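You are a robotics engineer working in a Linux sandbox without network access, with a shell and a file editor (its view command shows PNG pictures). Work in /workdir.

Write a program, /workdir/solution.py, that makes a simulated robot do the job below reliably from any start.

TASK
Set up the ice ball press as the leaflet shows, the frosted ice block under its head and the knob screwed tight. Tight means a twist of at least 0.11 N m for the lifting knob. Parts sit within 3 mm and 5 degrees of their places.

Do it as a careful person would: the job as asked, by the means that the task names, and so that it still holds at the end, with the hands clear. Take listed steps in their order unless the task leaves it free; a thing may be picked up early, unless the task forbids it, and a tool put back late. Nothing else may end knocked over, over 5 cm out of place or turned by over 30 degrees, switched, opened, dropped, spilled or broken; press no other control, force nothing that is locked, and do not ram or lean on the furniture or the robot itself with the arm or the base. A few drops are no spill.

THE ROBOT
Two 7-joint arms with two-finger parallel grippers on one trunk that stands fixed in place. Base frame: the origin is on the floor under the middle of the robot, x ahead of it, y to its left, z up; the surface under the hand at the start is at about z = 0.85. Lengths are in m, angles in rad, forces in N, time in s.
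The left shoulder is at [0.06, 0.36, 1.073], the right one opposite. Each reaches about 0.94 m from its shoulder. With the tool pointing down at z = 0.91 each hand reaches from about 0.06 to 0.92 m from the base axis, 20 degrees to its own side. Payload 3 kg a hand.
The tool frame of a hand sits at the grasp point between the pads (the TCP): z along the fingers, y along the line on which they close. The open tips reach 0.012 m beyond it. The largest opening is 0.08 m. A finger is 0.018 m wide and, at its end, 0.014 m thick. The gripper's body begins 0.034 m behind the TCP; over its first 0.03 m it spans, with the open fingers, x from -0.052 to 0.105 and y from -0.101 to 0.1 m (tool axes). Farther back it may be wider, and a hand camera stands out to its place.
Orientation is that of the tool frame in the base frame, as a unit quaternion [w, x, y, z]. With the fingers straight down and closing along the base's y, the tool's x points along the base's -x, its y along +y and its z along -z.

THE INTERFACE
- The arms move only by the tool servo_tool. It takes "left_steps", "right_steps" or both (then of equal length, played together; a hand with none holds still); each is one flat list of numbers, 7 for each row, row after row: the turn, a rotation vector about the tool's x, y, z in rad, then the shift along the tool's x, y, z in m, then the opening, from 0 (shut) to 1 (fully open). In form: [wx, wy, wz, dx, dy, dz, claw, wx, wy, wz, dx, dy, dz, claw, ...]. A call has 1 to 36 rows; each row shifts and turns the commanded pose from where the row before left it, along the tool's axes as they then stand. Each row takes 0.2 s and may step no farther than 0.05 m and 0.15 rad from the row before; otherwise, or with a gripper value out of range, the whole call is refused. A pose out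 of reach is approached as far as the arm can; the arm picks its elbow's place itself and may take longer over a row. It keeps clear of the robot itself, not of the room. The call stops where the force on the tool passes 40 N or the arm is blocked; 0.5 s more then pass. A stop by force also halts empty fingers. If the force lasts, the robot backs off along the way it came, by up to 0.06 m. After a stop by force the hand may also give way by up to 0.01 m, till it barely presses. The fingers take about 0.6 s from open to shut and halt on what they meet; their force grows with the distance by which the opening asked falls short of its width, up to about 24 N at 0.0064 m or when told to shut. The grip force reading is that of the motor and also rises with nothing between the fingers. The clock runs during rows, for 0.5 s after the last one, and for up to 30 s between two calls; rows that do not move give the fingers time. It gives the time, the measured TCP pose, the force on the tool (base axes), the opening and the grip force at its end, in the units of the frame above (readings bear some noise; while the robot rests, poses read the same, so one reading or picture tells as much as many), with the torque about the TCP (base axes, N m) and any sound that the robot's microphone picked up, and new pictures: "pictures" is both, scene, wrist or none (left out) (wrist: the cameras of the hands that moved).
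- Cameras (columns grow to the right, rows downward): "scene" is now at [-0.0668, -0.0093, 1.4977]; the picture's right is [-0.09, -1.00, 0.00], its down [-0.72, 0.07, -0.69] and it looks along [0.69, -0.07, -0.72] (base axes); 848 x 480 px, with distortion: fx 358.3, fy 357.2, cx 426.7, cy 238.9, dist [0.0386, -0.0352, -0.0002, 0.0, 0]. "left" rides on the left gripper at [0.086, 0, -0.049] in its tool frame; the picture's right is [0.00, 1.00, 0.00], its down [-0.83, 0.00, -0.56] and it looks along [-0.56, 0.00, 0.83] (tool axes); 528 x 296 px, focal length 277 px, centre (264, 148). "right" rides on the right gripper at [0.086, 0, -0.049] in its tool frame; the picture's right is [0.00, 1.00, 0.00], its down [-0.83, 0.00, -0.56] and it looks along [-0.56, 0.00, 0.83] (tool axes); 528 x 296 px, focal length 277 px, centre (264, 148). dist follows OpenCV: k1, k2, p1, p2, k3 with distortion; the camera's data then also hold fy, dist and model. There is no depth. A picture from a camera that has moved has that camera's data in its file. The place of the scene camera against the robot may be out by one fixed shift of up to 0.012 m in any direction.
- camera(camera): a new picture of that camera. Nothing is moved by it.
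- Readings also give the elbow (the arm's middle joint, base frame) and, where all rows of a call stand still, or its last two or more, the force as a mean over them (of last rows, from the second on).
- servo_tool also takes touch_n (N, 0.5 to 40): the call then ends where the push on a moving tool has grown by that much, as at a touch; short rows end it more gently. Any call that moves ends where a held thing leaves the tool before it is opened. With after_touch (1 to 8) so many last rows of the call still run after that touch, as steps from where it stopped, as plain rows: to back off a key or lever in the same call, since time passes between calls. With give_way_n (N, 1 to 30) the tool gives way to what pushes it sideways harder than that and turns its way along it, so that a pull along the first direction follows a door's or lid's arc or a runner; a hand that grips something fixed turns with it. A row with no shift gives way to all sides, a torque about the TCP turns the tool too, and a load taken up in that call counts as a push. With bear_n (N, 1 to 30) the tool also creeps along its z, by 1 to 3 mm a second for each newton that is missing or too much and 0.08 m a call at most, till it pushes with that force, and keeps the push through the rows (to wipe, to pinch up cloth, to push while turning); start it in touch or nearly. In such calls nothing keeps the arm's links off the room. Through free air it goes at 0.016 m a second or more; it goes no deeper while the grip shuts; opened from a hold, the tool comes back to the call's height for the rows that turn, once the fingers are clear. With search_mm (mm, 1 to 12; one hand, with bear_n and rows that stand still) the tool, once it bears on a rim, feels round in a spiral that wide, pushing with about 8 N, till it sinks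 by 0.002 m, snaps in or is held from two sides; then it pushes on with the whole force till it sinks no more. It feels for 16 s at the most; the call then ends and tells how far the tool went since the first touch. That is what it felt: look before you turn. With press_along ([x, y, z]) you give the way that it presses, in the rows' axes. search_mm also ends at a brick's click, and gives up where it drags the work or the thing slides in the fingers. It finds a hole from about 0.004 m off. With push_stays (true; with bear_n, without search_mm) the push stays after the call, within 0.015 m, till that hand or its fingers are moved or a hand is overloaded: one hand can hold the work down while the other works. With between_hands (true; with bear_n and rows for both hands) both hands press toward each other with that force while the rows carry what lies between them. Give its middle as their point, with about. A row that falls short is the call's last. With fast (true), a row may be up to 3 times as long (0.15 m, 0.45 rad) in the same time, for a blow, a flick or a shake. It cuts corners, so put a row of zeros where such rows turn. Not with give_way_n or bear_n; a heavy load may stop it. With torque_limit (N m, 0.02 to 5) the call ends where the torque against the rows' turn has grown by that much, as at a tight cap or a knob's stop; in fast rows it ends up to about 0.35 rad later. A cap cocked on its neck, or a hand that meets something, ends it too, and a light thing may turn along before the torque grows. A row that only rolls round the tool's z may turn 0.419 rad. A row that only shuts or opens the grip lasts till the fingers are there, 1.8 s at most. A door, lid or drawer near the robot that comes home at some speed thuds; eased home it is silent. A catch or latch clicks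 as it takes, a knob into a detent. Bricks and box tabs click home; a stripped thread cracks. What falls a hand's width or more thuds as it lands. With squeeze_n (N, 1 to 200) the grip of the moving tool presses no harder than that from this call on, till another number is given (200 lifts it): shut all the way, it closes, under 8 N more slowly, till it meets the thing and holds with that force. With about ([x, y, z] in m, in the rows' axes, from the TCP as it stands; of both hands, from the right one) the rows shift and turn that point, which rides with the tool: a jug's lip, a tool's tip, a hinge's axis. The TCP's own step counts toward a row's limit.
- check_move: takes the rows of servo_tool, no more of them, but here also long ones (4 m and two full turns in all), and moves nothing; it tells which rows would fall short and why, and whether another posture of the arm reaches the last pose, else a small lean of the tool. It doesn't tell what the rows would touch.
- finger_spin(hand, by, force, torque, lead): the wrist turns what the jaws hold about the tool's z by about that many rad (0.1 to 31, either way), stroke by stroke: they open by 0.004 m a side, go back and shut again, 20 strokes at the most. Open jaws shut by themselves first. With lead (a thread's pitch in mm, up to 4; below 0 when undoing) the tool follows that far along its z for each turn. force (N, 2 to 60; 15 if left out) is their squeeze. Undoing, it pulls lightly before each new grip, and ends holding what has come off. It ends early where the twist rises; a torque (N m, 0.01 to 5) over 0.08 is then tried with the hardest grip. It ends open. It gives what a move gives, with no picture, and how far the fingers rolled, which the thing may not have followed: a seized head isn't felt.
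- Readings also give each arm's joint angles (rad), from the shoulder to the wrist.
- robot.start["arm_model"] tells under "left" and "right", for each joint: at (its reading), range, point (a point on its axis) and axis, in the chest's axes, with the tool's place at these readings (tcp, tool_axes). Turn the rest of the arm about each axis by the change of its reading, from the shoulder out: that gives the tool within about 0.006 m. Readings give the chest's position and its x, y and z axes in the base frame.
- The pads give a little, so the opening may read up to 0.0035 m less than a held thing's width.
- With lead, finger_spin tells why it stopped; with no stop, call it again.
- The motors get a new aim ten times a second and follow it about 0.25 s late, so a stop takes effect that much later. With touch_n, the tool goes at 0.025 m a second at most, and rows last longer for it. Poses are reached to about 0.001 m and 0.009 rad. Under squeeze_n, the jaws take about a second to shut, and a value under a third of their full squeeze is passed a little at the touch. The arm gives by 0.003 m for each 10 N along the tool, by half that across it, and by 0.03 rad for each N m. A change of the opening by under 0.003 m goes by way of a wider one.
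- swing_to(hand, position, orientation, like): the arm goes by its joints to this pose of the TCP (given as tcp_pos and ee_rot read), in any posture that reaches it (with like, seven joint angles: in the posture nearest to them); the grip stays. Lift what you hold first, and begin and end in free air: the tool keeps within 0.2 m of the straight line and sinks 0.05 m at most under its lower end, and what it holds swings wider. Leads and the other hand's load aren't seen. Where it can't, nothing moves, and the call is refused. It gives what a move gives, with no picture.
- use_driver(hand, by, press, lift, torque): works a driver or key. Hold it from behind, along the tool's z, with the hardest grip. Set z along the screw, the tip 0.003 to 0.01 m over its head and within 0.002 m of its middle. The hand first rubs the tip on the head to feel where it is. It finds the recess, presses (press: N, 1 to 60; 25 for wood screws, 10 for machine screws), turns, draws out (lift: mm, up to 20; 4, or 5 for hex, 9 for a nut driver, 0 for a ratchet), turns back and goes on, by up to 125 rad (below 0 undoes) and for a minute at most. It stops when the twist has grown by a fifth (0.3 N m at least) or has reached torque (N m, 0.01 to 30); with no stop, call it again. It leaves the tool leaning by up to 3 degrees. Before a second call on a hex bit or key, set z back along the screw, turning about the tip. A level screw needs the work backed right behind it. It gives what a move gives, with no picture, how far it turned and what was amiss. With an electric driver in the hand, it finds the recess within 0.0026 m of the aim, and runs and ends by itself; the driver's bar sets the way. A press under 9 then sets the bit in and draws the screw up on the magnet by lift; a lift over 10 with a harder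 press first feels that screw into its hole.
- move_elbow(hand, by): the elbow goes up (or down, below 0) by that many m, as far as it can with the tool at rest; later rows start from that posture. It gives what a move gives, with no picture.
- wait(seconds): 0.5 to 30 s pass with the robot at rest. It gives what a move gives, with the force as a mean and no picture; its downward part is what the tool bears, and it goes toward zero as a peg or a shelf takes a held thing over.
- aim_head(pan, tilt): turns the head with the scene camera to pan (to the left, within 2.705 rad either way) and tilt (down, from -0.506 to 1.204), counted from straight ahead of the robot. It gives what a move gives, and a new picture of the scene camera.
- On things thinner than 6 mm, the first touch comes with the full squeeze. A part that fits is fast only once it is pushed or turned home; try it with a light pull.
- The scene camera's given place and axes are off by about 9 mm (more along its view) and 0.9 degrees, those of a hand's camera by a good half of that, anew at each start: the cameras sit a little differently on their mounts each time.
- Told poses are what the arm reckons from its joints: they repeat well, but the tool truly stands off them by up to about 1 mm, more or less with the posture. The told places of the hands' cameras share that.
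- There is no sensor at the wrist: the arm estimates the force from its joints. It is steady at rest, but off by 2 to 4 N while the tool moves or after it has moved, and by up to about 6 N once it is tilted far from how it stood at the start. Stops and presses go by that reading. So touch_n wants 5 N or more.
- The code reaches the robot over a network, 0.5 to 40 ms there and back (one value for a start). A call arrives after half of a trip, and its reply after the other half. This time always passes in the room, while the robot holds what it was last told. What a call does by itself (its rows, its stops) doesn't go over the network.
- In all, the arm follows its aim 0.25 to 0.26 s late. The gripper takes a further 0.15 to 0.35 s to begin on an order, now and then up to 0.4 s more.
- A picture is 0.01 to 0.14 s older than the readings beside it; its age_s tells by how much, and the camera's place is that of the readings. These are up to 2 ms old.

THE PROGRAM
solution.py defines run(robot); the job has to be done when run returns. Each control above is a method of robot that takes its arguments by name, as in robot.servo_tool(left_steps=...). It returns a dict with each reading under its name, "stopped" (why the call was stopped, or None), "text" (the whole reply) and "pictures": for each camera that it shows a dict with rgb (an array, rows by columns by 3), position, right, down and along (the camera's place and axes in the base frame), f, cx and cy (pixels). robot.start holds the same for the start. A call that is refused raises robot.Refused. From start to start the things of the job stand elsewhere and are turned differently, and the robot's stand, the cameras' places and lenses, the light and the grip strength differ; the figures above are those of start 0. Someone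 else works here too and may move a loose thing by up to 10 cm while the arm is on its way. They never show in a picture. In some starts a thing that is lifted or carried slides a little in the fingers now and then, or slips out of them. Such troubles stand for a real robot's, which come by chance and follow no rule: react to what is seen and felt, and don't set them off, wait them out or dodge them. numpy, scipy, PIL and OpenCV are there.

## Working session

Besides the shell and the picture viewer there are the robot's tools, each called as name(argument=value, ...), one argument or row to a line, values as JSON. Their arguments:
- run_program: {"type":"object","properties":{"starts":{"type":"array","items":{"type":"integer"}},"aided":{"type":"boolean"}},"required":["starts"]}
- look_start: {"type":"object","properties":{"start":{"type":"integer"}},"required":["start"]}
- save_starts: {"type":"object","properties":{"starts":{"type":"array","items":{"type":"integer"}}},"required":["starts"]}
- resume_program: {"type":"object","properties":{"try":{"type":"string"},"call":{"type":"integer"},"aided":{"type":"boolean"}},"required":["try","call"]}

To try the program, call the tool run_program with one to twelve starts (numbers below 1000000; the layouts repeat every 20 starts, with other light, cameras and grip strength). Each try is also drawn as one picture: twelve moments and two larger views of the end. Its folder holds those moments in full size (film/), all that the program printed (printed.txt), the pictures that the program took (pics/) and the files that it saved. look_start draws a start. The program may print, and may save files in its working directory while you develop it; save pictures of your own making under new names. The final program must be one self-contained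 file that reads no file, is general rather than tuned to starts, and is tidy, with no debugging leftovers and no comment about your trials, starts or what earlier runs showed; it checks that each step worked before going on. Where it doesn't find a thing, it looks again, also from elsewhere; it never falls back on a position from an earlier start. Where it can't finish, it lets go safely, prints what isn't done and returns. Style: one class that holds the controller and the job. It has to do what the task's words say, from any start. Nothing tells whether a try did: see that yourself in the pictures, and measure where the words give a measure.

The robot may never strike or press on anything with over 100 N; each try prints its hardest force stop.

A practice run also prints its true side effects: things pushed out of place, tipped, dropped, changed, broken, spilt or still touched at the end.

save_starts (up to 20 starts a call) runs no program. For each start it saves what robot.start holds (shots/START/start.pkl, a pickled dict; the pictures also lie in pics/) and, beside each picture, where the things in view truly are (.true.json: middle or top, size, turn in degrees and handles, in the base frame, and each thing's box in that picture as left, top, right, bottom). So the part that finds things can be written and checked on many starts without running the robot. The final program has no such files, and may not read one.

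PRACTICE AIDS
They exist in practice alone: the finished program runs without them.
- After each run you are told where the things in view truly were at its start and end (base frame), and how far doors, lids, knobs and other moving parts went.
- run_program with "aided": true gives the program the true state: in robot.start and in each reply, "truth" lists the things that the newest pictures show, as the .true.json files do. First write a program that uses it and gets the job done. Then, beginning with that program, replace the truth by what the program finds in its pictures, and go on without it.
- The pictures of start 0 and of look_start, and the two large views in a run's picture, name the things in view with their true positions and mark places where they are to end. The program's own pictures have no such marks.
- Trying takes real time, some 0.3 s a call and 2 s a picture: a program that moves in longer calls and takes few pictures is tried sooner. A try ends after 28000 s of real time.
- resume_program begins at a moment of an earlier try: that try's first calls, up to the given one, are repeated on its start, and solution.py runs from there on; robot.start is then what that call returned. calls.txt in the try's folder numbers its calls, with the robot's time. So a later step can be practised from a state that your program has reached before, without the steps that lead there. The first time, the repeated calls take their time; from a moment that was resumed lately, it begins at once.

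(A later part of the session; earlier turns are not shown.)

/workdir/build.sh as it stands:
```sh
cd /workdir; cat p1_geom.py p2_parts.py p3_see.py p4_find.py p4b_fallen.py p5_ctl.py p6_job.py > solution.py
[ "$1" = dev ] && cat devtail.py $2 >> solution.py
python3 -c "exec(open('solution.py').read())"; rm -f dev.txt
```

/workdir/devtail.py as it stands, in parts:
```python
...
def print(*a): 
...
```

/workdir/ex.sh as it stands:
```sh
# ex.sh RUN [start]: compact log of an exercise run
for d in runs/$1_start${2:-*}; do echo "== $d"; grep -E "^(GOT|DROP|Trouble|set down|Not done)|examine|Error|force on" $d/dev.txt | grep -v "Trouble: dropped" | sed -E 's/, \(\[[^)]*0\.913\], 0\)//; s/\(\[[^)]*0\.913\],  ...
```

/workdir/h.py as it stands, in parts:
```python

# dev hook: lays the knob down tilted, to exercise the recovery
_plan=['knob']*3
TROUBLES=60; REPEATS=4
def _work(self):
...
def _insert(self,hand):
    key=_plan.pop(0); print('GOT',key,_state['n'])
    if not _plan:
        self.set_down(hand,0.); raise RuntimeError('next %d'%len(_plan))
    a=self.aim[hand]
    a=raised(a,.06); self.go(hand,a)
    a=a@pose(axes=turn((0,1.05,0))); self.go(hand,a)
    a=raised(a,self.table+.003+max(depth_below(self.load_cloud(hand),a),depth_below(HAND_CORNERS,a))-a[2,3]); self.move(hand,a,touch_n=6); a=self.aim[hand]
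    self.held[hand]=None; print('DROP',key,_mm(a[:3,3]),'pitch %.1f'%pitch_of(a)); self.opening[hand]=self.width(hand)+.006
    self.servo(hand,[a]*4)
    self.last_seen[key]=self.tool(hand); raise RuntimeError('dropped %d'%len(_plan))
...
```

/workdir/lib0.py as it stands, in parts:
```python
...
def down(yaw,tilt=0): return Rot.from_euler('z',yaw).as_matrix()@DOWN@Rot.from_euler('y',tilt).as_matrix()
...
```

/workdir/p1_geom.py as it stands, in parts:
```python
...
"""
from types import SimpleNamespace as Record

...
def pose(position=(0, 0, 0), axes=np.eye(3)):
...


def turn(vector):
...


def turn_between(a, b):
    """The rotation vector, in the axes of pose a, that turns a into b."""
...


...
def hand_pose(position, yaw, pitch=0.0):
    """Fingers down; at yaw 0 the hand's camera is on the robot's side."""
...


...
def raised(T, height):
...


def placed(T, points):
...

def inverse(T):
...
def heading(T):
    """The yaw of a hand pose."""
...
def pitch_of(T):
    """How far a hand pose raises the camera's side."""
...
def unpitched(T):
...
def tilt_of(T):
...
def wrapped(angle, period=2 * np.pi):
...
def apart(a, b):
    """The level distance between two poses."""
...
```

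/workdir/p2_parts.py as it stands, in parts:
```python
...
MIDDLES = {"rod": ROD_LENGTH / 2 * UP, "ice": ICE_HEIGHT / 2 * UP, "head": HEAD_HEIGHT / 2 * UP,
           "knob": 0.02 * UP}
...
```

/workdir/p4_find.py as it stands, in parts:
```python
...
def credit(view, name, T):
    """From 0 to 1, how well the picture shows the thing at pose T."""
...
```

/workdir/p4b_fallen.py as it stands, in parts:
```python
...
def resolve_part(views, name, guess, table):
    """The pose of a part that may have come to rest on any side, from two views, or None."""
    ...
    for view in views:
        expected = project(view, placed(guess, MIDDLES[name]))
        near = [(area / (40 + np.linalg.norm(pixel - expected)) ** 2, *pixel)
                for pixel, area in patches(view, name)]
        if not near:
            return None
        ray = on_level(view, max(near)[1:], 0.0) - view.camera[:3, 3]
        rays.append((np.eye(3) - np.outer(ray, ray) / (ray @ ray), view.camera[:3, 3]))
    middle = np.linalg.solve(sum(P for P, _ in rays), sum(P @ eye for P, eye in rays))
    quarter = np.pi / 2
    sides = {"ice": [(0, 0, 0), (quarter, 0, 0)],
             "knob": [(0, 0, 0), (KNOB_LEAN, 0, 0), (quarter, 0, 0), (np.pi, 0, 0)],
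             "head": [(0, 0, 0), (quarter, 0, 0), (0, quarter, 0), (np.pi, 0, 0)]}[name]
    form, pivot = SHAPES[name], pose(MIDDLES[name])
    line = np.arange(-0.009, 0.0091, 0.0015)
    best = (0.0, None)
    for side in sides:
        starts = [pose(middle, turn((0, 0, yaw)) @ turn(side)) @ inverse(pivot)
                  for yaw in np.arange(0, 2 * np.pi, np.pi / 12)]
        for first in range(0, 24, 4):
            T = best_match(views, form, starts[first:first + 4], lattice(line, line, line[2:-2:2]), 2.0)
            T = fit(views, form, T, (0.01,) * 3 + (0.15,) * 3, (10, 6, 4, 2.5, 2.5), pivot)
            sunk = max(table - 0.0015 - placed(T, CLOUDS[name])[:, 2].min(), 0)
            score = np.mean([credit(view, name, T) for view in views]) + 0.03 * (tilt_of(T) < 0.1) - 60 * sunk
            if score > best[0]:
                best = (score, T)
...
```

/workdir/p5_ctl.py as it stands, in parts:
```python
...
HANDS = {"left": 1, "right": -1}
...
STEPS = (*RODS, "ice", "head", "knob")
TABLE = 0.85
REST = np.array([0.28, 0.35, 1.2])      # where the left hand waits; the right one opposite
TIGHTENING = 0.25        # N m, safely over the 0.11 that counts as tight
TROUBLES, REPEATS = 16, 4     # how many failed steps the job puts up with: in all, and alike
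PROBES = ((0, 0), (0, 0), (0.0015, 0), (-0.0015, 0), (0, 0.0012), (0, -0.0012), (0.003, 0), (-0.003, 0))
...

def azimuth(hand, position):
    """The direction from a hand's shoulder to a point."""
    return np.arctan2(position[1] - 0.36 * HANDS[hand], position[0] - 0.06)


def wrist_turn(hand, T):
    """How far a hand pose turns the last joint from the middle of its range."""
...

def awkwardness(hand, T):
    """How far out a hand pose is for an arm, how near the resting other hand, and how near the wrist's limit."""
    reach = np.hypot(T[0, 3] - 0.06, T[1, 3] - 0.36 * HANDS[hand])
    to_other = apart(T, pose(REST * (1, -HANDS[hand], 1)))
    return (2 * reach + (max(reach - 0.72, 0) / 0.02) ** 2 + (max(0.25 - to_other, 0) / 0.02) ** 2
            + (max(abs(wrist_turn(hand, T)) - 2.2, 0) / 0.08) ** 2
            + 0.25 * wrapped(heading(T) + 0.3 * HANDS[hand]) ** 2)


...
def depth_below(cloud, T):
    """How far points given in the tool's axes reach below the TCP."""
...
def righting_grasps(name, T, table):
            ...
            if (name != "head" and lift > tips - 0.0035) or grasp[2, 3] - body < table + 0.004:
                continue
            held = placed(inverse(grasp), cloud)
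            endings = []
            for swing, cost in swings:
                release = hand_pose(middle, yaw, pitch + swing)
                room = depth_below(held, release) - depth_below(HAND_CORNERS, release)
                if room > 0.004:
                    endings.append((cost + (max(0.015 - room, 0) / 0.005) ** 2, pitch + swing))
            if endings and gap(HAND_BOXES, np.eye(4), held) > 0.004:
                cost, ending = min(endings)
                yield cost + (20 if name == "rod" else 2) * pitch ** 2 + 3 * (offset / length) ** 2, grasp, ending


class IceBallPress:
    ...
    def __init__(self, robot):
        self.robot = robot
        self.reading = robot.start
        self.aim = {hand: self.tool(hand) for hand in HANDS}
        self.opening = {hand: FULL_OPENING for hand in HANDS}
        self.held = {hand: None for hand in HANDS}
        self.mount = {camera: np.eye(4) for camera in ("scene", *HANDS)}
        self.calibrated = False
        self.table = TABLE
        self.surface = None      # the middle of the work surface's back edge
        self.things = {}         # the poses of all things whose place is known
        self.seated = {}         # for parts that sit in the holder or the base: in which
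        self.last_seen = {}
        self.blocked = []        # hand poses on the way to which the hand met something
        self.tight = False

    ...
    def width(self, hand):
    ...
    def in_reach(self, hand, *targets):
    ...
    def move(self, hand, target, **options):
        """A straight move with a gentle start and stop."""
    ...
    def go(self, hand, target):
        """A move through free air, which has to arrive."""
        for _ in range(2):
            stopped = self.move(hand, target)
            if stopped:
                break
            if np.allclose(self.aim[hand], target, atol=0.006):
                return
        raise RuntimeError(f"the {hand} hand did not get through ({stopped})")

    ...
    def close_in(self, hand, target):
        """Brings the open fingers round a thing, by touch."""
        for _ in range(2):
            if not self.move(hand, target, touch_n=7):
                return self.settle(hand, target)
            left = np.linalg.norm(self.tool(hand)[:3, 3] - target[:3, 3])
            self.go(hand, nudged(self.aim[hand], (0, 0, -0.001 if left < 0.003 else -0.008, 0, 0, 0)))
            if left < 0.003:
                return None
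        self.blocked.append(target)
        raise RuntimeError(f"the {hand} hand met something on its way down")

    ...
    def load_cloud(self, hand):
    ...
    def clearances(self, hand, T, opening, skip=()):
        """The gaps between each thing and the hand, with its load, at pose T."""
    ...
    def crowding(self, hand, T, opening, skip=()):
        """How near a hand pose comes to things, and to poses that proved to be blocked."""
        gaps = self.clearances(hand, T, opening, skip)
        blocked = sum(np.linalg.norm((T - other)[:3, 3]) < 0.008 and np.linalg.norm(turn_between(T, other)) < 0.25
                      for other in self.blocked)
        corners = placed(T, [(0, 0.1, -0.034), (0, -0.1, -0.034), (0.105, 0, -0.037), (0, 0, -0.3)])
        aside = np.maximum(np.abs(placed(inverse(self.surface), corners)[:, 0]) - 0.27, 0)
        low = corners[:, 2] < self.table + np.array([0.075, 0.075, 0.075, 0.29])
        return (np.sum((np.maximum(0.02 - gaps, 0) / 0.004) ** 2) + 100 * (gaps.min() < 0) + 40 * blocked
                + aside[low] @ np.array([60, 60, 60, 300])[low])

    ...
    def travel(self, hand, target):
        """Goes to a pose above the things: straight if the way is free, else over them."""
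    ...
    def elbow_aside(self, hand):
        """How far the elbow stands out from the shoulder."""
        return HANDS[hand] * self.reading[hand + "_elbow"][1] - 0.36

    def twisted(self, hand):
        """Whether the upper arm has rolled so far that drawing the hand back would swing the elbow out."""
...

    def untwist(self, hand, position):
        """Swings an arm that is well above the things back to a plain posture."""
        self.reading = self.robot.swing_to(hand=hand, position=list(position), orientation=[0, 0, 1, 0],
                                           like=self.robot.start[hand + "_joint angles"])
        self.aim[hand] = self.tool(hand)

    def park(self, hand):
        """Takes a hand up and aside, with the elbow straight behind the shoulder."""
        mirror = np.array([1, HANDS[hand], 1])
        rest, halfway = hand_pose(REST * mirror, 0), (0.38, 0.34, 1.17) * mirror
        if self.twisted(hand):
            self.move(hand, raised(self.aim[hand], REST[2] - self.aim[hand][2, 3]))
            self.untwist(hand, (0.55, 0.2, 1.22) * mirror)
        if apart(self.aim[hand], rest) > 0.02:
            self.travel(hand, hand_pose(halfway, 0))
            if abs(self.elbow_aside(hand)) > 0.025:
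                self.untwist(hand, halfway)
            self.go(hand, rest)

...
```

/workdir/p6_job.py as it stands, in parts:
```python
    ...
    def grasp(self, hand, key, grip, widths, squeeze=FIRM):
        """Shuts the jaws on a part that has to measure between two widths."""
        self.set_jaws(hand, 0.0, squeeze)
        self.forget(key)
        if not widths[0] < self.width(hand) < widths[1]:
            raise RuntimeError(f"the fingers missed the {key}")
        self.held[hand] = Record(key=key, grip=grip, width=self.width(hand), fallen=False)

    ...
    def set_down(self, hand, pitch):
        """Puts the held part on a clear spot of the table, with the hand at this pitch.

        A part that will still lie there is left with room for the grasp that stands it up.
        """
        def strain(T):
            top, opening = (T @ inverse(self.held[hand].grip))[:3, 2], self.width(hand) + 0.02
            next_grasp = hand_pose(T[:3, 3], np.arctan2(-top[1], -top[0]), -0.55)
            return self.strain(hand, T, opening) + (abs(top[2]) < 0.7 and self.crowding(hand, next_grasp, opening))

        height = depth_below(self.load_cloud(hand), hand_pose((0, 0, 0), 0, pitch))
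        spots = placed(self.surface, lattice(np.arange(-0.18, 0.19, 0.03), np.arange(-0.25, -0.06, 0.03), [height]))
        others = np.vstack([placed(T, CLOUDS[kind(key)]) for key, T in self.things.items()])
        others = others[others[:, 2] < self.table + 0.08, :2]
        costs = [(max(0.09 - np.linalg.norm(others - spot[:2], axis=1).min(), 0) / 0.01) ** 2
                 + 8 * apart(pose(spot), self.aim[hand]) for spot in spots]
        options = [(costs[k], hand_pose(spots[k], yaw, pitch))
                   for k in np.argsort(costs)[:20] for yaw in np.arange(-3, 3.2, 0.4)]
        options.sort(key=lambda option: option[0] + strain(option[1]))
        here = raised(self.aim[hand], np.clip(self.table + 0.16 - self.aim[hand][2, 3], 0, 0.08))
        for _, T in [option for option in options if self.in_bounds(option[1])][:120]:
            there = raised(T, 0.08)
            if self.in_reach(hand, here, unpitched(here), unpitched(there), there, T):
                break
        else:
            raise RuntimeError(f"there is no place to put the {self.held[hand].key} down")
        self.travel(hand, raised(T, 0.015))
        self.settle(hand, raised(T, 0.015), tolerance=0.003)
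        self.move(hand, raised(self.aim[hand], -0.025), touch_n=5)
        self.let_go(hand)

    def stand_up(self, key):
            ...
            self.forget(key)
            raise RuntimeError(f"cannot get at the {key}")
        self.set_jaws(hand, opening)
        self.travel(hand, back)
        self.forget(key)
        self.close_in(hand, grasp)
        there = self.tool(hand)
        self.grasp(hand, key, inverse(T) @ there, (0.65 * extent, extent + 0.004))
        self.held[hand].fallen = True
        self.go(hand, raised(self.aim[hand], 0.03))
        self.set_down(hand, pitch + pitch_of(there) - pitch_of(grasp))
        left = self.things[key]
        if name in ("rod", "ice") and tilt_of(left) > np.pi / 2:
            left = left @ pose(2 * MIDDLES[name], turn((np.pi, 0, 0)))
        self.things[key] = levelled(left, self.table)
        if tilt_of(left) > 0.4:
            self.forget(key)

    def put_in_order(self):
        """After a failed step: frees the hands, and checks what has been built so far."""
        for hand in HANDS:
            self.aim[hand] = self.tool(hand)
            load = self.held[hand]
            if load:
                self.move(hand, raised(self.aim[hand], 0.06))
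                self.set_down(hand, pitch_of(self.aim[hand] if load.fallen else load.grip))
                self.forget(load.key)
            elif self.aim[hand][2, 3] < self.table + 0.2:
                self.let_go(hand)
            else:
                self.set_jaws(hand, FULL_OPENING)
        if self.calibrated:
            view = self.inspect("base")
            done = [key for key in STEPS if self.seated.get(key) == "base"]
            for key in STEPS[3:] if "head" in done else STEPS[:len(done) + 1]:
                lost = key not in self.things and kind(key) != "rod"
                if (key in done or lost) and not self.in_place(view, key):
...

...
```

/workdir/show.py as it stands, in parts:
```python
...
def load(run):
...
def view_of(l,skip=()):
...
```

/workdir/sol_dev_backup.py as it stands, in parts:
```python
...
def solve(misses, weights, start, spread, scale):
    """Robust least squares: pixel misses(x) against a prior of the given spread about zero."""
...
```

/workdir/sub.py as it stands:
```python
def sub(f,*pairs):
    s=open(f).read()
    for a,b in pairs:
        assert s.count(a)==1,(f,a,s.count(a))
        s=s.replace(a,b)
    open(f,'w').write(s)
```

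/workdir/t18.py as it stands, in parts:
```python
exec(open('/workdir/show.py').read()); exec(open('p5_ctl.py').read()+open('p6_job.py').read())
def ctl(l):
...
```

```bash
cd /workdir && python3 - <<'E'
from sub import sub
sub('p5_ctl.py',
('''TABLE = 0.85
''','''TABLE = 0.85
SHOULDER = np.array([0.06, 0.36, 1.073])
UPPER_ARM, FOREARM, WRIST = 0.327, 0.393, 0.21
'''),
('''def azimuth(hand, position):
    """The direction from a hand's shoulder to a point."""
    return np.arctan2(position[1] - 0.36 * HANDS[hand], position[0] - 0.06)
''','''def own_side(hand, point):
    """A point given for the left arm, on the side of this hand."""
    return np.array(point) * (1, HANDS[hand], 1)


def azimuth(hand, position):
    """The direction from a hand's shoulder to a point."""
    x, y, _ = position - own_side(hand, SHOULDER)
    return np.arctan2(y, x)
'''),
('''def awkwardness(hand, T):
    """How far out a hand pose is for an arm, how near the resting other hand, and how near the wrist's limit."""
    reach = np.hypot(T[0, 3] - 0.06, T[1, 3] - 0.36 * HANDS[hand])
    to_other = apart(T, pose(REST * (1, -HANDS[hand], 1)))
    return (2 * reach + (max(reach - 0.72, 0) / 0.02) ** 2 + (max(0.25 - to_other, 0) / 0.02) ** 2
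            + (max(abs(wrist_turn(hand, T)) - 2.2, 0) / 0.08) ** 2
            + 0.25 * wrapped(heading(T) + 0.3 * HANDS[hand]) ** 2)
''','''def wrist_bend(hand, T):
    """Where the fingers point: along the forearm, beside it and above it, with the elbow up."""
    wrist = placed(T, (0, 0, -WRIST))
    span = wrist - own_side(hand, SHOULDER)
    length = np.linalg.norm(span)
    dip = np.arccos(min((length ** 2 + FOREARM ** 2 - UPPER_ARM ** 2) / (2 * length * FOREARM), 1))
    return T[:3, 2] @ turn((0, 0, azimuth(hand, wrist))) @ turn((0, dip - np.arcsin(span[2] / length), 0))


def excess(amount, unit):
    return (max(amount, 0) / unit) ** 2


def awkwardness(hand, T):
    """How far out a hand pose is for an arm, how near the resting other hand, and how hard on the wrist.

    Fingers that point along or above the forearm, or back under it, bring the elbow down.
    """
    reach = apart(T, pose(own_side(hand, SHOULDER)))
    to_other = apart(T, pose(own_side(hand, REST) * (1, -1, 1)))
    along, beside, above = wrist_bend(hand, T)
    return (2 * reach + excess(reach - 0.72, 0.02) + excess(0.25 - to_other, 0.02)
            + excess(abs(wrist_turn(hand, T)) - 2.2, 0.08) + 0.25 * wrapped(heading(T) + 0.3 * HANDS[hand]) ** 2
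            + excess(0.35 + above - 0.5 * abs(beside), 0.05) + excess(-0.5 - along, 0.07))
'''),
('''endings.append((cost + (max(0.015 - room, 0) / 0.005) ** 2, pitch + swing))''','''endings.append((cost + excess(0.015 - room, 0.005), pitch + swing))'''),
('''        self.blocked = []        # hand poses on the way to which the hand met something
''','''        self.blocked = []        # hand poses on the way to which the arm met something, and how wide to shun them
'''),
('''            if stopped:
                break
            if np.allclose(self.aim[hand], target, atol=0.006):''','''            if stopped:
                self.blocked.append((target, 0.15))
                break
            if np.allclose(self.aim[hand], target, atol=0.006):'''),
('''        self.blocked.append(target)
        raise''','''        self.blocked.append((target, 0.008))
        raise'''),
('''        blocked = sum(np.linalg.norm((T - other)[:3, 3]) < 0.008 and np.linalg.norm(turn_between(T, other)) < 0.25
                      for other in self.blocked)
''','''        blocked = sum(np.linalg.norm((T - other)[:3, 3]) < radius
                      and np.linalg.norm(turn_between(T, other)) < 0.25 + 2 * radius for other, radius in self.blocked)
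'''),
('''HANDS[hand] * self.reading[hand + "_elbow"][1] - 0.36''','''HANDS[hand] * self.reading[hand + "_elbow"][1] - SHOULDER[1]'''),
('''    def untwist(self, hand, position):
        """Swings an arm that is well above the things back to a plain posture."""
        self.reading = self.robot.swing_to(hand=hand, position=list(position), orientation=[0, 0, 1, 0],
                                           like=self.robot.start[hand + "_joint angles"])
''','''    def untwist(self, hand, position=(0.55, 0.2, 1.22)):
        """Takes an arm well above the things, and swings it back to a plain posture."""
        if self.aim[hand][2, 3] < position[2] - 0.02:
            self.move(hand, raised(self.aim[hand], REST[2] - self.aim[hand][2, 3]))
        self.reading = self.robot.swing_to(hand=hand, position=own_side(hand, position).tolist(),
                                           orientation=[0, 0, 1, 0], like=self.robot.start[hand + "_joint angles"])
'''),
('''        mirror = np.array([1, HANDS[hand], 1])
        rest, halfway = hand_pose(REST * mirror, 0), (0.38, 0.34, 1.17) * mirror
        if self.twisted(hand):
            self.move(hand, raised(self.aim[hand], REST[2] - self.aim[hand][2, 3]))
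            self.untwist(hand, (0.55, 0.2, 1.22) * mirror)
        if apart(self.aim[hand], rest) > 0.02:
            self.travel(hand, hand_pose(halfway, 0))
''','''        rest, halfway = hand_pose(own_side(hand, REST), 0), (0.38, 0.34, 1.17)
        if self.twisted(hand):
            self.untwist(hand)
        if apart(self.aim[hand], rest) > 0.02:
            self.travel(hand, hand_pose(own_side(hand, halfway), 0))
'''))
sub('p6_job.py',
('width=self.width(hand), fallen=False)','width=self.width(hand), pitch=pitch_of(self.aim[hand]))'),
('''        self.held[hand].fallen = True
''',''),
('''                self.set_down(hand, pitch_of(self.aim[hand] if load.fallen else load.grip))
''','''                if self.twisted(hand) or abs(pitch_of(self.aim[hand])) > 0.5:
                    self.untwist(hand)
                self.set_down(hand, load.pitch)
'''),
('''        costs = [(max(0.09 - np.linalg.norm(others - spot[:2], axis=1).min(), 0) / 0.01) ** 2
''','''        costs = [excess(0.09 - np.linalg.norm(others - spot[:2], axis=1).min(), 0.01)
'''))
E
sh build.sh dev h.py && cat > t34.py <<'E'
exec(open('/workdir/t18.py').read())
for pos in ((.45,-.18),(.5,-.06),(.62,-.1),(.4,-.3)):
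  for pitch in (0,-.55,.9,1.4):
    print(pos,pitch,[int(awkwardness('right',hand_pose((*pos,.875),yaw,pitch))) for yaw in np.arange(-3,3.2,.6)])
E
python3 t34.py
```

```text
(0.45, -0.18) 0 [3, 37, 105, 8, 1, 0, 0, 1, 1, 1, 2]
(0.45, -0.18) -0.55 [3, 37, 105, 8, 1, 4, 25, 1, 1, 1, 2]
(0.45, -0.18) 0.9 [148, 172, 105, 8, 1, 0, 0, 1, 1, 1, 30]
(0.45, -0.18) 1.4 [354, 365, 105, 8, 1, 4, 7, 1, 1, 1, 86]
(0.5, -0.06) 0 [3, 17, 130, 24, 1, 1, 1, 1, 1, 2, 2]
(0.5, -0.06) -0.55 [3, 17, 130, 24, 1, 1, 16, 1, 1, 2, 2]
(0.5, -0.06) 0.9 [46, 177, 130, 24, 1, 1, 1, 1, 1, 2, 2]
(0.5, -0.06) 1.4 [195, 530, 158, 24, 1, 23, 38, 23, 1, 2, 31]
(0.62, -0.1) 0 [3, 37, 106, 8, 1, 1, 1, 1, 1, 2, 3]
(0.62, -0.1) -0.55 [3, 37, 106, 8, 1, 1, 1, 1, 1, 2, 3]
(0.62, -0.1) 0.9 [62, 92, 106, 8, 1, 7, 11, 2, 1, 2, 7]
(0.62, -0.1) 1.4 [318, 339, 107, 8, 5, 30, 38, 16, 1, 2, 101]
(0.4, -0.3) 0 [5, 85, 49, 1, 0, 0, 0, 0, 1, 1, 2]
(0.4, -0.3) -0.55 [5, 85, 49, 1, 0, 38, 9, 0, 1, 1, 2]
(0.4, -0.3) 0.9 [358, 113, 49, 1, 0, 0, 0, 0, 1, 1, 151]
(0.4, -0.3) 1.4 [682, 126, 49, 1, 0, 0, 0, 0, 1, 1, 245]
```

```bash
cd /workdir && python3 - <<'E'
from sub import sub
sub('p6_job.py',
('''        def strain(T):
            top, opening = (T @ inverse(self.held[hand].grip))[:3, 2], self.width(hand) + 0.02
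''','''        def strain(T):
            top = (T @ inverse(self.held[hand].grip))[:3, 2]
'''),
('''        height = depth_below(self.load_cloud(hand), hand_pose((0, 0, 0), 0, pitch))
''','''        opening = self.width(hand) + 0.02
        height = depth_below(self.load_cloud(hand), hand_pose((0, 0, 0), 0, pitch))
'''),
('''            if self.in_reach(hand, here, unpitched(here), unpitched(there), there, T):
''','''            if (self.clearances(hand, T, opening).min() > 0.002
                    and self.in_reach(hand, here, unpitched(here), unpitched(there), there, T)):
'''))
E
sed -i "s/^_plan=\['knob'\]\*3/_plan=['knob']*3+['ice']*2/; s/    if not _plan:/    if not _plan or _plan[0]!=key:/" h.py; sh build.sh dev h.py; sed -n 3,12p h.py
```

```text
_plan=['knob']*3+['ice']*2
TROUBLES=60; REPEATS=4
def _work(self):
    if not self.calibrated: self.take_stock()
    while _plan: self.fit_part(_plan[0])
def _insert(self,hand):
    key=_plan.pop(0); print('GOT',key,_state['n'])
    if not _plan or _plan[0]!=key:
        self.set_down(hand,0.); raise RuntimeError('next %d'%len(_plan))
    a=self.aim[hand]
```

run_program(
  starts=[58,65,63,66],
  aided=true,
)

```text
start 58: the program ran to its end; ended at 210 s after 732 calls; force stops 0; side effects: none; picture: runs/044_start58/film.png
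truly, at the start (base frame, m): ice press base middle [0.467, -0.072, 0.878], turned -170.0 degrees; guide rod middle [0.582, 0.103, 0.913], turned -97.0 degrees; guide rod middle [0.642, 0.096, 0.913], turned -97.0 degrees; frosted ice block middle [0.479, 0.05, 0.872], turned -153.0 degrees; press head middle [0.515, -0.23, 0.876], turned 117.0 degrees; lifting knob middle [0.609, -0.073, 0.865], turned -88.0 degrees; mug middle [0.448, -0.5, 0.957], turned -120.0 degrees; kettle lid middle [0.709, -0.565, 1.125], turned to -0.0 degrees (shut 0.0, open 82.0); rod holder middle [0.612, 0.1, 0.865], turned -97.0 degrees; kettle middle [0.708, -0.593, 1.024], turned -90.0 degrees; kettle switch middle [0.611, -0.617, 0.948], turned to 0.0 degrees (shut 0.0, open 14.0); leaflet middle [0.801, -0.06, 0.983], turned -90.0 degrees; kettle base middle [0.708, -0.562, 0.921], turned -90.0 degrees
truly, at the end (base frame, m): ice press base middle [0.467, -0.072, 0.878], turned -170.0 degrees; guide rod middle [0.582, 0.103, 0.913], turned -97.0 degrees; guide rod middle [0.642, 0.096, 0.913], turned -97.0 degrees; frosted ice block middle [0.479, 0.05, 0.872], turned -153.0 degrees; press head middle [0.515, -0.23, 0.876], turned 117.0 degrees; lifting knob middle [0.629, -0.054, 0.865], turned -78.0 degrees; mug middle [0.448, -0.5, 0.957], turned -120.0 degrees
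truly, parts that move: kettle lid turns from 0 (shut) to 82 (open) degrees: -0 at the start, -0 to -0 on the way, -0 at the end; kettle switch turns from 0 (shut) to 14 (open) degrees: 0 at the start, 0 to 0 on the way, 0 at the end

start 65: the program ran to its end; ended at 808 s after 547 calls; force stops 0; side effects: none; picture: runs/044_start65/film.png
truly, at the start (base frame, m): ice press base middle [0.464, 0.013, 0.878], turned 90.0 degrees; guide rod middle [0.482, 0.162, 0.913], turned -59.0 degrees; guide rod middle [0.533, 0.193, 0.913], turned -59.0 degrees; frosted ice block middle [0.606, -0.077, 0.872], turned -178.0 degrees; press head middle [0.559, -0.199, 0.876], turned -122.0 degrees; lifting knob middle [0.45, -0.196, 0.865], turned 138.0 degrees; rod holder middle [0.507, 0.177, 0.865], turned -59.0 degrees; kettle lid middle [0.709, -0.515, 1.125], turned to -0.0 degrees (shut 0.0, open 82.0); mug middle [0.448, -0.45, 0.957], turned -120.0 degrees; leaflet middle [0.778, 0.016, 0.983], turned -83.0 degrees; kettle middle [0.708, -0.543, 1.024], turned -90.0 degrees; kettle base middle [0.708, -0.512, 0.921], turned -90.0 degrees; kettle switch middle [0.612, -0.567, 0.948], turned to 0.0 degrees (shut 0.0, open 14.0)
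truly, at the end (base frame, m): ice press base middle [0.464, 0.013, 0.878], turned 90.0 degrees; guide rod middle [0.482, 0.162, 0.913], turned -59.0 degrees; guide rod middle [0.533, 0.193, 0.913], turned -59.0 degrees; frosted ice block middle [0.623, -0.092, 0.872], turned 179.0 degrees; press head middle [0.56, -0.2, 0.876], turned -122.0 degrees; lifting knob middle [0.448, -0.145, 0.865], turned -122.0 degrees; rod holder middle [0.507, 0.177, 0.865], turned -59.0 degrees; mug middle [0.448, -0.45, 0.957], turned -120.0 degrees; leaflet middle [0.778, 0.016, 0.983], turned -83.0 degrees
truly, parts that move: kettle lid turns from 0 (shut) to 82 (open) degrees: -0 at the start, -0 to -0 on the way, -0 at the end; kettle switch turns from 0 (shut) to 14 (open) degrees: 0 at the start, 0 to 0 on the way, 0 at the end

start 63: the program ran to its end; ended at 815 s after 553 calls; force stops 1, the hardest at 40 N; side effects: none; picture: runs/044_start63/film.png
truly, at the start (base frame, m): ice press base middle [0.51, 0.069, 0.878], turned -121.0 degrees; guide rod middle [0.422, 0.272, 0.913], turned -87.0 degrees; guide rod middle [0.482, 0.275, 0.913], turned -87.0 degrees; frosted ice block middle [0.491, -0.116, 0.872], turned 16.0 degrees; press head middle [0.343, 0.023, 0.876], turned 61.0 degrees; lifting knob middle [0.547, 0.236, 0.865], turned -102.0 degrees; kettle lid middle [0.659, -0.415, 1.125], turned to -0.0 degrees (shut 0.0, open 82.0); rod holder middle [0.452, 0.273, 0.865], turned -87.0 degrees; leaflet middle [0.731, 0.049, 0.983], turned -86.0 degrees; kettle middle [0.658, -0.443, 1.024], turned -90.0 degrees; mug middle [0.398, -0.35, 0.957], turned -120.0 degrees; kettle base middle [0.658, -0.412, 0.921], turned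 -90.0 degrees; kettle switch middle [0.562, -0.467, 0.948], turned to 0.0 degrees (shut 0.0, open 14.0)
truly, at the end (base frame, m): ice press base middle [0.51, 0.069, 0.878], turned -121.0 degrees; guide rod middle [0.422, 0.272, 0.913], turned -87.0 degrees; guide rod middle [0.482, 0.275, 0.913], turned -87.0 degrees; frosted ice block middle [0.546, -0.114, 0.872], turned 26.0 degrees; press head middle [0.343, 0.023, 0.876], turned 61.0 degrees; lifting knob middle [0.399, -0.155, 0.865], turned 110.0 degrees; rod holder middle [0.452, 0.273, 0.865], turned -87.0 degrees; mug middle [0.398, -0.35, 0.957], turned -120.0 degrees; leaflet middle [0.775, 0.057, 0.983], turned -98.0 degrees; kettle lid middle [0.659, -0.415, 1.125], turned to -0.0 degrees (shut 0.0, open 82.0); kettle switch middle [0.562, -0.467, 0.948], turned to 0.0 degrees (shut 0.0, open 14.0); mug middle [0.438, -0.65, 0.957], turned -70.0 degrees; kettle middle [0.658, -0.443, 1.024], turned -90.0 degrees
truly, parts that move: kettle lid turns from 0 (shut) to 82 (open) degrees: -0 at the start, -0 to -0 on the way, -0 at the end; kettle switch turns from 0 (shut) to 14 (open) degrees: 0 at the start, 0 to 0 on the way, 0 at the end

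start 66: the program ran to its end; ended at 954 s after 668 calls; force stops 0; side effects: none; picture: runs/044_start66/film.png
truly, at the start (base frame, m): ice press base middle [0.518, -0.084, 0.878], turned -22.0 degrees; guide rod middle [0.596, 0.158, 0.913], turned -87.0 degrees; guide rod middle [0.656, 0.162, 0.913], turned -87.0 degrees; frosted ice block middle [0.462, 0.12, 0.872], turned -97.0 degrees; press head middle [0.535, -0.265, 0.876], turned 152.0 degrees; lifting knob middle [0.569, 0.057, 0.865], turned -119.0 degrees; rod holder middle [0.626, 0.16, 0.865], turned -87.0 degrees; mug middle [0.448, -0.5, 0.957], turned -120.0 degrees; kettle lid middle [0.709, -0.565, 1.125], turned to -0.0 degrees (shut 0.0, open 82.0); kettle middle [0.708, -0.593, 1.024], turned -90.0 degrees; kettle switch middle [0.611, -0.617, 0.948], turned to 0.0 degrees (shut 0.0, open 14.0); leaflet middle [0.768, -0.104, 0.983], turned -85.0 degrees; kettle base middle [0.708, -0.562, 0.921], turned -90.0 degrees
truly, at the end (base frame, m): ice press base middle [0.518, -0.084, 0.878], turned -22.0 degrees; guide rod middle [0.596, 0.159, 0.913], turned -87.0 degrees; guide rod middle [0.656, 0.162, 0.913], turned -87.0 degrees; frosted ice block middle [0.462, 0.12, 0.872], turned -97.0 degrees; press head middle [0.535, -0.265, 0.876], turned 152.0 degrees; lifting knob middle [0.553, 0.185, 0.866], turned -19.0 degrees; mug middle [0.448, -0.5, 0.957], turned -120.0 degrees
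truly, parts that move: kettle lid turns from 0 (shut) to 82 (open) degrees: -0 at the start, -0 to -0 on the way, -0 at the end; kettle switch turns from 0 (shut) to 14 (open) degrees: 0 at the start, 0 to 0 on the way, 0 at the end
```

```bash
cd /workdir; sh ex.sh 044 | head -110; grep -c forearm runs/044*/dev.txt; grep -h "^set down" runs/044*/dev.txt | sed -E 's/[][,]//g' | awk '{printf "%.2f ",$14}'
```

```text
== runs/044_start58
GOT knob 58
Trouble: the left hand did not get through (None)
Trouble: there is no place to put the knob down
Trouble: there is no place to put the knob down
Trouble: there is no place to put the knob down
Trouble: the knob slipped out of the fingers
#19  [633, -57, 872] -> err [-0, 1, -0] -14.5 tilt 1.0/0 T [([0.636, -0.059, 0.865], 0)]
GOT knob 480
Trouble: the left hand did not get through (None)
Trouble: there is no place to put the knob down
Trouble: there is no place to put the knob down
Not done: the rod 1 is not in place; the rod 2 is not in place; the ice is not in place; the head is not in place; the knob is not
== runs/044_start63
GOT knob 65
DROP knob [548, 235, 903] pitch 1.0
#19  [589, 235, 871] -> err [-0, 0, 0] -11.9 tilt 179.5/180 T [([0.605, 0.25, 0.865], 180)]
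set down left pitch 0.97 yaw 3.00 [399, -155, 944]
#24  [380, -151, 871] -> err [-0, 0, -0] -8.0 tilt 67.8/66 T [([0.384, -0.152, 0.866], 66)]
Trouble: the right hand met something on its way down
#30  [380, -151, 871] -> err [-0, 0, -0] -7.8 tilt 67.9/66 T [([0.384, -0.152, 0.866], 66)]
Trouble: the right hand met something on its way down
#36  [381, -151, 871] -> err [-0, 0, -0] -7.3 tilt 68.0/66 T [([0.384, -0.152, 0.866], 66)]
set down right pitch 0.99 yaw 2.60 [398, -155, 944]
GOT knob 289
DROP knob [392, -152, 906] pitch 1.0
#44  [432, -116, 871] -> err [-0, 0, 0] 14.2 tilt 179.5/180 T [([0.436, -0.123, 0.865], 180)]
set down right pitch 0.88 yaw 2.99 [399, -154, 944]
#49  [379, -151, 871] -> err [-0, 0, -0] 7.8 tilt 67.7/66 T [([0.382, -0.152, 0.866], 66)]
  [387 servo_tool t=573] ['stopped in row 16 (right hand): the force on the tool passed its limit at 40 N (the readings are from a
set down right pitch 0.98 yaw 2.60 [399, -155, 945]
GOT knob 423
set down right pitch 0.00 yaw 0.59 [399, -155, 945]
Trouble: next 2
GOT ice 451
DROP ice [491, -115, 895] pitch 1.1
#61  [487, -119, 871] -> err [-0, -0, 0] 0.0 tilt 90.5/90 T [([0.486, -0.118, 0.874], 90)]
set down left pitch 0.93 yaw -2.60 [547, -114, 948]
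GOT ice 538
set down right pitch 0.00 yaw 0.20 [547, -114, 964]
Trouble: next 0
== runs/044_start65
GOT knob 61
DROP knob [450, -195, 912] pitch 1.0
#20  [504, -184, 871] -> err [1, 0, 0] 11.7 tilt 177.9/180 T [([0.506, -0.193, 0.865], 180)]
Trouble: the right hand met something on its way down
#26  [504, -184, 871] -> err [0, 0, 0] 13.3 tilt 178.1/180 T [([0.506, -0.193, 0.865], 180)]
Trouble: the left hand met something on its way down
#32  [504, -185, 871] -> err [0, 0, 1] 12.6 tilt 178.8/180 T [([0.506, -0.193, 0.865], 180)]
set down right pitch 0.87 yaw 2.20 [456, -204, 947]
#37  [444, -193, 871] -> err [0, 0, -0] -7.6 tilt 65.6/64 T [([0.446, -0.193, 0.866], 64)]
set down right pitch 0.94 yaw 2.60 [455, -204, 941]
GOT knob 275
DROP knob [450, -200, 888] pitch 1.0
#45  [486, -174, 871] -> err [0, -0, 0] -13.0 tilt 179.3/180 T [([0.488, -0.181, 0.865], 180)]
set down left pitch 0.86 yaw -2.60 [451, -174, 947]
#50  [439, -184, 871] -> err [-0, -0, -0] 11.7 tilt 65.4/64 T [([0.442, -0.186, 0.866], 64)]
set down left pitch 0.94 yaw -2.60 [449, -145, 945]
Trouble: the knob is no longer between the fingers
GOT knob 437
set down right pitch 0.00 yaw 1.80 [448, -144, 945]
Trouble: next 2
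GOT ice 474
Trouble: the right hand did not get through (None)
set down right pitch -0.00 yaw 0.20 [622, -91, 964]
#67  [623, -91, 871] -> err [0, 0, 0] 0.0 tilt 0.0/0 T [([0.621, -0.092, 0.872], 0)]
GOT ice 532
set down right pitch 0.00 yaw 0.20 [623, -92, 964]
Trouble: next 0
== runs/044_start66
GOT knob 56
DROP knob [570, 56, 946] pitch 1.0
  x9 #39  [325, 3, 871] -> False T [([0.553, 0.185, 0.866], 64)]
Trouble: cannot find the knob
  x9 #65  [411, 162, 871] -> False T [([0.553, 0.185, 0.866], 64)]
Trouble: cannot find the knob
  x9 #91  [410, 145, 871] -> False T [([0.553, 0.185, 0.866], 64)]
Trouble: cannot find the knob
  x9 #117  [326, 5, 871] -> False T [([0.553, 0.185, 0.866], 64)]
Trouble: cannot find the knob
Not done: the rod 1 is not in place; the rod 2 is not in place; the ice is not in place; the head is not in place; the knob is not
runs/044_start58/dev.txt:0
runs/044_start63/dev.txt:0
runs/044_start65/dev.txt:0
runs/044_start66/dev.txt:0
1.35 1.38 1.30 1.38 1.40 1.29 1.38 1.39 1.40 1.24 1.31 1.40 1.35 1.34 
```

```bash
cd /workdir; grep -n -B4 -A3 "387 servo" runs/044_start63/dev.txt | cut -c1-260; grep "leaflet" runs/044_start63/dev.txt | cut -c1-100; sed -n '/DROP/,/#40/p' runs/044_start66/dev.txt | cut -c1-110; python3 show.py 44:66 "[16,17,18,19,20,21,22,23,24]" 1
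```

```text
54-  [353 swing_to t=523.2] ['[-0.5 -0.8  1.3  3.  -0.4 -0.2 -1.6]->[ 0.3 -0.1  0.   1.9  0.   1.4  0.3]']
55-  [355 swing_to t=526.5] ['[ 0.2 -0.8 -0.1  2.5 -0.1  1.4  0.1]->[-0.  -0.8  0.1  2.5  0.   1.4  0. ]']
56-#45 r sight leaflet True 1.00 err [1.5, 0.8, -0.2] 0.1 tilt 0.0/0
57-#49 examine knob guess [379.3, -151.2, 871.8] -> err [-0.6, 0.3, -0.3] 7.8 tilt 67.7/66 truth [([0.382, -0.152, 0.866], 66)]
58:  [387 servo_tool t=573.9] ['stopped in row 16 (right hand): the force on the tool passed its limit at 40 N (the readings are from after the stop); the commanded pose is now the m']
59-set down right pitch 0.98 yaw 2.60 [399.9, -155.1, 945.6] elbow [-0.0001, -0.274, 1.382]
60-  [399 swing_to t=595.8] ['[ 0.2 -0.8  0.5  2.6 -0.7  1.  -1.6]->[ 0.3 -0.1  0.   1.8 -0.   1.4  0.3]']
61-  [401 swing_to t=599.1] ['[ 0.2 -0.8 -0.1  2.5 -0.1  1.4  0.2]->[ 0.  -0.8  0.   2.5  0.   1.4  0. ]']
#11 r sight leaflet True 1.00 err [1.1, 1.4, -0.2] 0.3 tilt 0.0/0
#15 r sight leaflet True 1.00 err [1.4, 1.1, -0.2] 0.1 tilt 0.0/0
#20 r sight leaflet True 1.00 err [1.4, 1.0, -0.2] 0.0 tilt 0.0/0
#26 r sight leaflet True 1.00 err [1.5, 1.0, -0.2] 0.1 tilt 0.0/0
#32 r sight leaflet True 1.00 err [1.3, 0.9, -0.2] 0.1 tilt 0.0/0
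#40 r sight leaflet True 1.00 err [1.4, 0.8, -0.2] 0.1 tilt 0.0/0
#45 r sight leaflet True 1.00 err [1.5, 0.8, -0.2] 0.1 tilt 0.0/0
#57 r sight leaflet True 1.00 err [1.3, 1.0, -0.2] 0.1 tilt 0.0/0
DROP knob [570.3, 56.5, 946.7] pitch 1.0
Trouble: dropped 4
#14 r sight base True 0.98 err [-0.4, -1.3, -0.3] 0.4 tilt 0.0/0
#15 r sight leaflet True 1.00 err [1.2, 0.8, -0.3] -0.1 tilt 0.0/0
  [76 swing_to t=111.5] ['[-0.1 -0.8  0.1  2.5  0.1  1.4 -0. ]->[-0.  -0.8  0.   2.5  0.   1.4  0. ]']
#19 examine knob guess [537.7, -227.8, 871.7] -> False truth [([0.553, 0.185, 0.866], 64)]
#21 examine knob guess [539.5, -209.9, 871.7] -> False truth [([0.553, 0.185, 0.866], 64)]
#23 examine knob guess [399.7, -5.9, 871.7] -> False truth [([0.553, 0.185, 0.866], 64)]
  [118 swing_to t=168.0] ['[-0.1 -0.8  0.1  2.5  0.1  1.4 -0. ]->[ 0.  -0.8  0.   2.5  0.   1.4  0. ]']
#25 examine knob guess [546.2, 167.2, 871.7] -> False truth [([0.553, 0.185, 0.866], 64)]
#29 examine knob guess [553.2, 182.1, 871.7] -> False truth [([0.553, 0.185, 0.866], 64)]
  [153 swing_to t=227.8] ['[-0.2 -0.8  0.2  2.5  0.1  1.4 -0.1]->[ 0.1 -0.8  0.   2.5  0.   1.4  0.1]']
#31 examine knob guess [395.5, -42.2, 871.7] -> False truth [([0.553, 0.185, 0.866], 64)]
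  [165 swing_to t=244.9] ['[-0.2 -0.8  0.2  2.5  0.1  1.4 -0.1]->[ 0.  -0.8  0.   2.5  0.   1.4  0. ]']
#33 examine knob guess [412.1, 109.7, 871.7] -> False truth [([0.553, 0.185, 0.866], 64)]
  [184 swing_to t=273.7] ['[-0.1 -0.8  0.1  2.5  0.1  1.4 -0. ]->[ 0.  -0.8  0.   2.5  0.   1.4  0.1]']
#37 examine knob guess [410.9, 159.7, 871.7] -> False truth [([0.553, 0.185, 0.866], 64)]
#39 examine knob guess [325.5, 3.1, 871.7] -> False truth [([0.553, 0.185, 0.866], 64)]
Trouble: cannot find the knob
#40 r sight base True 0.97 err [-0.5, -1.1, -0.3] 0.4 tilt 0.0/0
```

View /workdir/v/a.png

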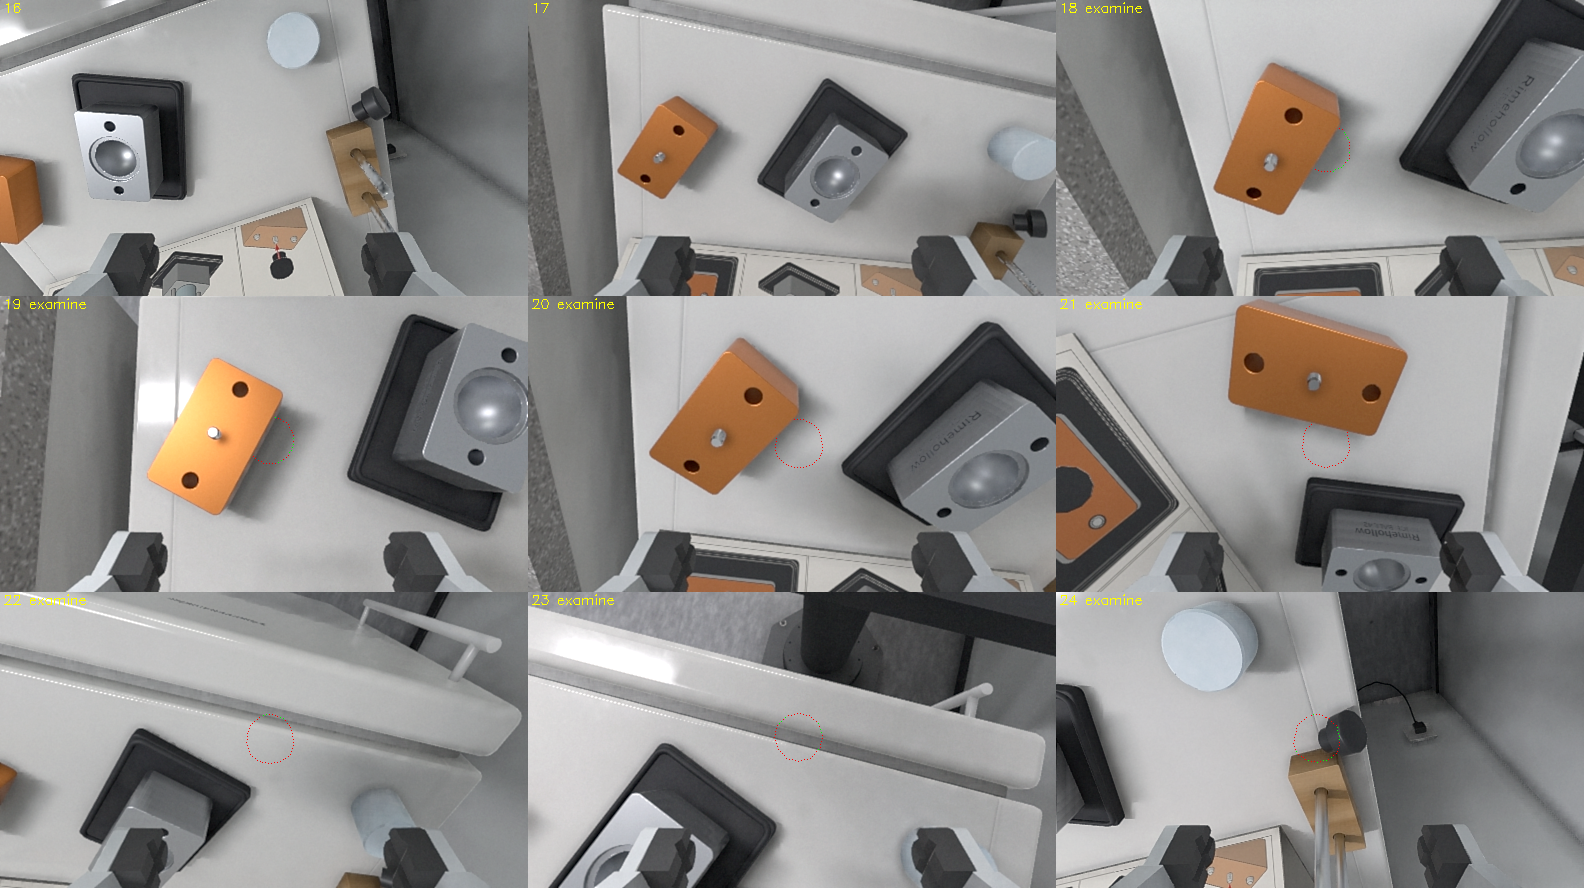

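```bash
cd /workdir && python3 - <<'E'
from sub import sub
sub('p4b_fallen.py',
('''    middle = np.linalg.solve(sum(P for P, _ in rays), sum(P @ eye for P, eye in rays))
''','''    middle = np.linalg.solve(sum(P for P, _ in rays), sum(P @ eye for P, eye in rays))
    middles = [middle]
    if np.linalg.norm(middle - placed(guess, MIDDLES[name])) > 0.012:
        middles.append(placed(guess, MIDDLES[name]))
'''),
('''    for side in sides:
        starts''','''    for side, middle in product(sides, middles):
        starts'''))
sub('p1_geom.py',('from types import','from itertools import product\nfrom types import'))
sub('p6_job.py',('''if self.twisted(hand) or abs(pitch_of(self.aim[hand])) > 0.5:''','''if self.twisted(hand) or not self.in_reach(hand, unpitched(self.aim[hand])):'''))
E
sh build.sh dev; cat > t35.py <<'E'
exec(open('/workdir/t18.py').read())
L=load('44:66')
for pair in ((24,25),(28,29),(18,19),(22,23),(30,31),(36,37)):
    c=ctl(L[pair[1]]); views=[view_of(L[i],['knob']) for i in pair]; t0=time.time()
    T=resolve_part(views,'knob',L[pair[0]]['guess'],c.table)
    print(pair,T is not None and ((placed(T,MIDDLES['knob'])*1000).round(1),np.degrees(tilt_of(T)).round(1),[round(credit(v,'knob',T),2) for v in views]),'%.1fs'%(time.time()-t0))
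L=load('44:63')
for i in range(54,len(L)):
    print(i,L[i]['call'],L[i]['hand'],L[i]['tag'],[t['centre'] for t in L[i]['truth'] if t['name']=='leaflet'])
E
python3 t35.py; tail -22 runs/044_start63/dev.txt | cut -c1-170
```

```text
(24, 25) False 4.6s
(28, 29) (array([550.5, 188.7, 867.6]), np.float64(64.6), [np.float64(0.96), np.float64(1.0)]) 4.0s
(18, 19) False 4.2s
(22, 23) False 3.9s
(30, 31) False 4.1s
(36, 37) False 4.4s
54 446 right  sight ice [[0.775, 0.057, 0.983]]
55 449 right  [[0.775, 0.057, 0.983]]
56 467 left  sight base [[0.775, 0.057, 0.983]]
57 474 right  sight leaflet [[0.775, 0.057, 0.983]]
58 479 right  [[0.775, 0.057, 0.983]]
59 484 right  [[0.775, 0.057, 0.983]]
60 489 right  examine [[0.775, 0.057, 0.983]]
61 493 right  examine [[0.775, 0.057, 0.983]]
62 529 right  sight ice [[0.775, 0.057, 0.983]]
63 533 right  sight ice [[0.775, 0.057, 0.983]]
64 536 right  [[0.775, 0.057, 0.983]]
65 553 left  sight base [[0.775, 0.057, 0.983]]
set down right pitch 0.00 yaw 0.59 [399.2, -155.6, 945.3] elbow [0.048, -0.3361, 1.3979]
Trouble: next 2
#53 l sight base True 0.95 err [-0.6, -0.5, -0.2] 0.9 tilt 0.0/0
  [440 swing_to t=648.3] ['[-0.1 -0.8  0.1  2.5  0.1  1.4 -0. ]->[ 0.  -0.8  0.   2.5  0.   1.4  0. ]']
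#54 r sight ice True 0.99 err [-0.2, -0.0, -0.2] 0.0 tilt 0.0/0
GOT ice 451
DROP ice [491.8, -115.0, 895.0] pitch 1.1
Trouble: dropped 1
  [461 swing_to t=685.1] ['[-0.2 -0.8  0.2  2.5  0.1  1.4 -0.1]->[-0.  -0.8  0.1  2.5  0.   1.4  0. ]']
#56 l sight base True 0.97 err [-0.5, -0.5, -0.2] 0.8 tilt 0.0/0
#57 r sight leaflet True 1.00 err [1.3, 1.0, -0.2] 0.1 tilt 0.0/0
#61 examine ice guess [487.2, -119.5, 871.8] -> err [-0.2, -0.0, 0.6] 0.0 tilt 90.5/90 truth [([0.486, -0.118, 0.874], 90)]
  [495 swing_to t=724.6] ['[-0.1 -0.8  0.1  2.5  0.1  1.4 -0. ]->[-0.  -0.8  0.1  2.5  0.   1.4  0. ]']
set down left pitch 0.93 yaw -2.60 [547.0, -114.0, 948.0] elbow [0.1451, 0.131, 1.2901]
  [523 swing_to t=774.5] ['[ 0.4 -0.8 -0.3  2.5 -0.2  1.4  0.3]->[ 0.  -0.8  0.   2.5  0.   1.4  0.1]']
#62 r sight ice True 0.99 err [0.6, 0.5, -0.2] 0.0 tilt 0.0/0
#63 r sight ice True 0.98 err [0.8, 0.5, -0.2] 0.0 tilt 0.0/0
GOT ice 538
set down right pitch 0.00 yaw 0.20 [547.0, -114.4, 964.9] elbow [0.1749, -0.317, 1.3761]
Trouble: next 0
#65 l sight base True 0.97 err [-0.5, -0.6, -0.2] 0.9 tilt 0.0/0
The press is set up and the knob is tight.
```

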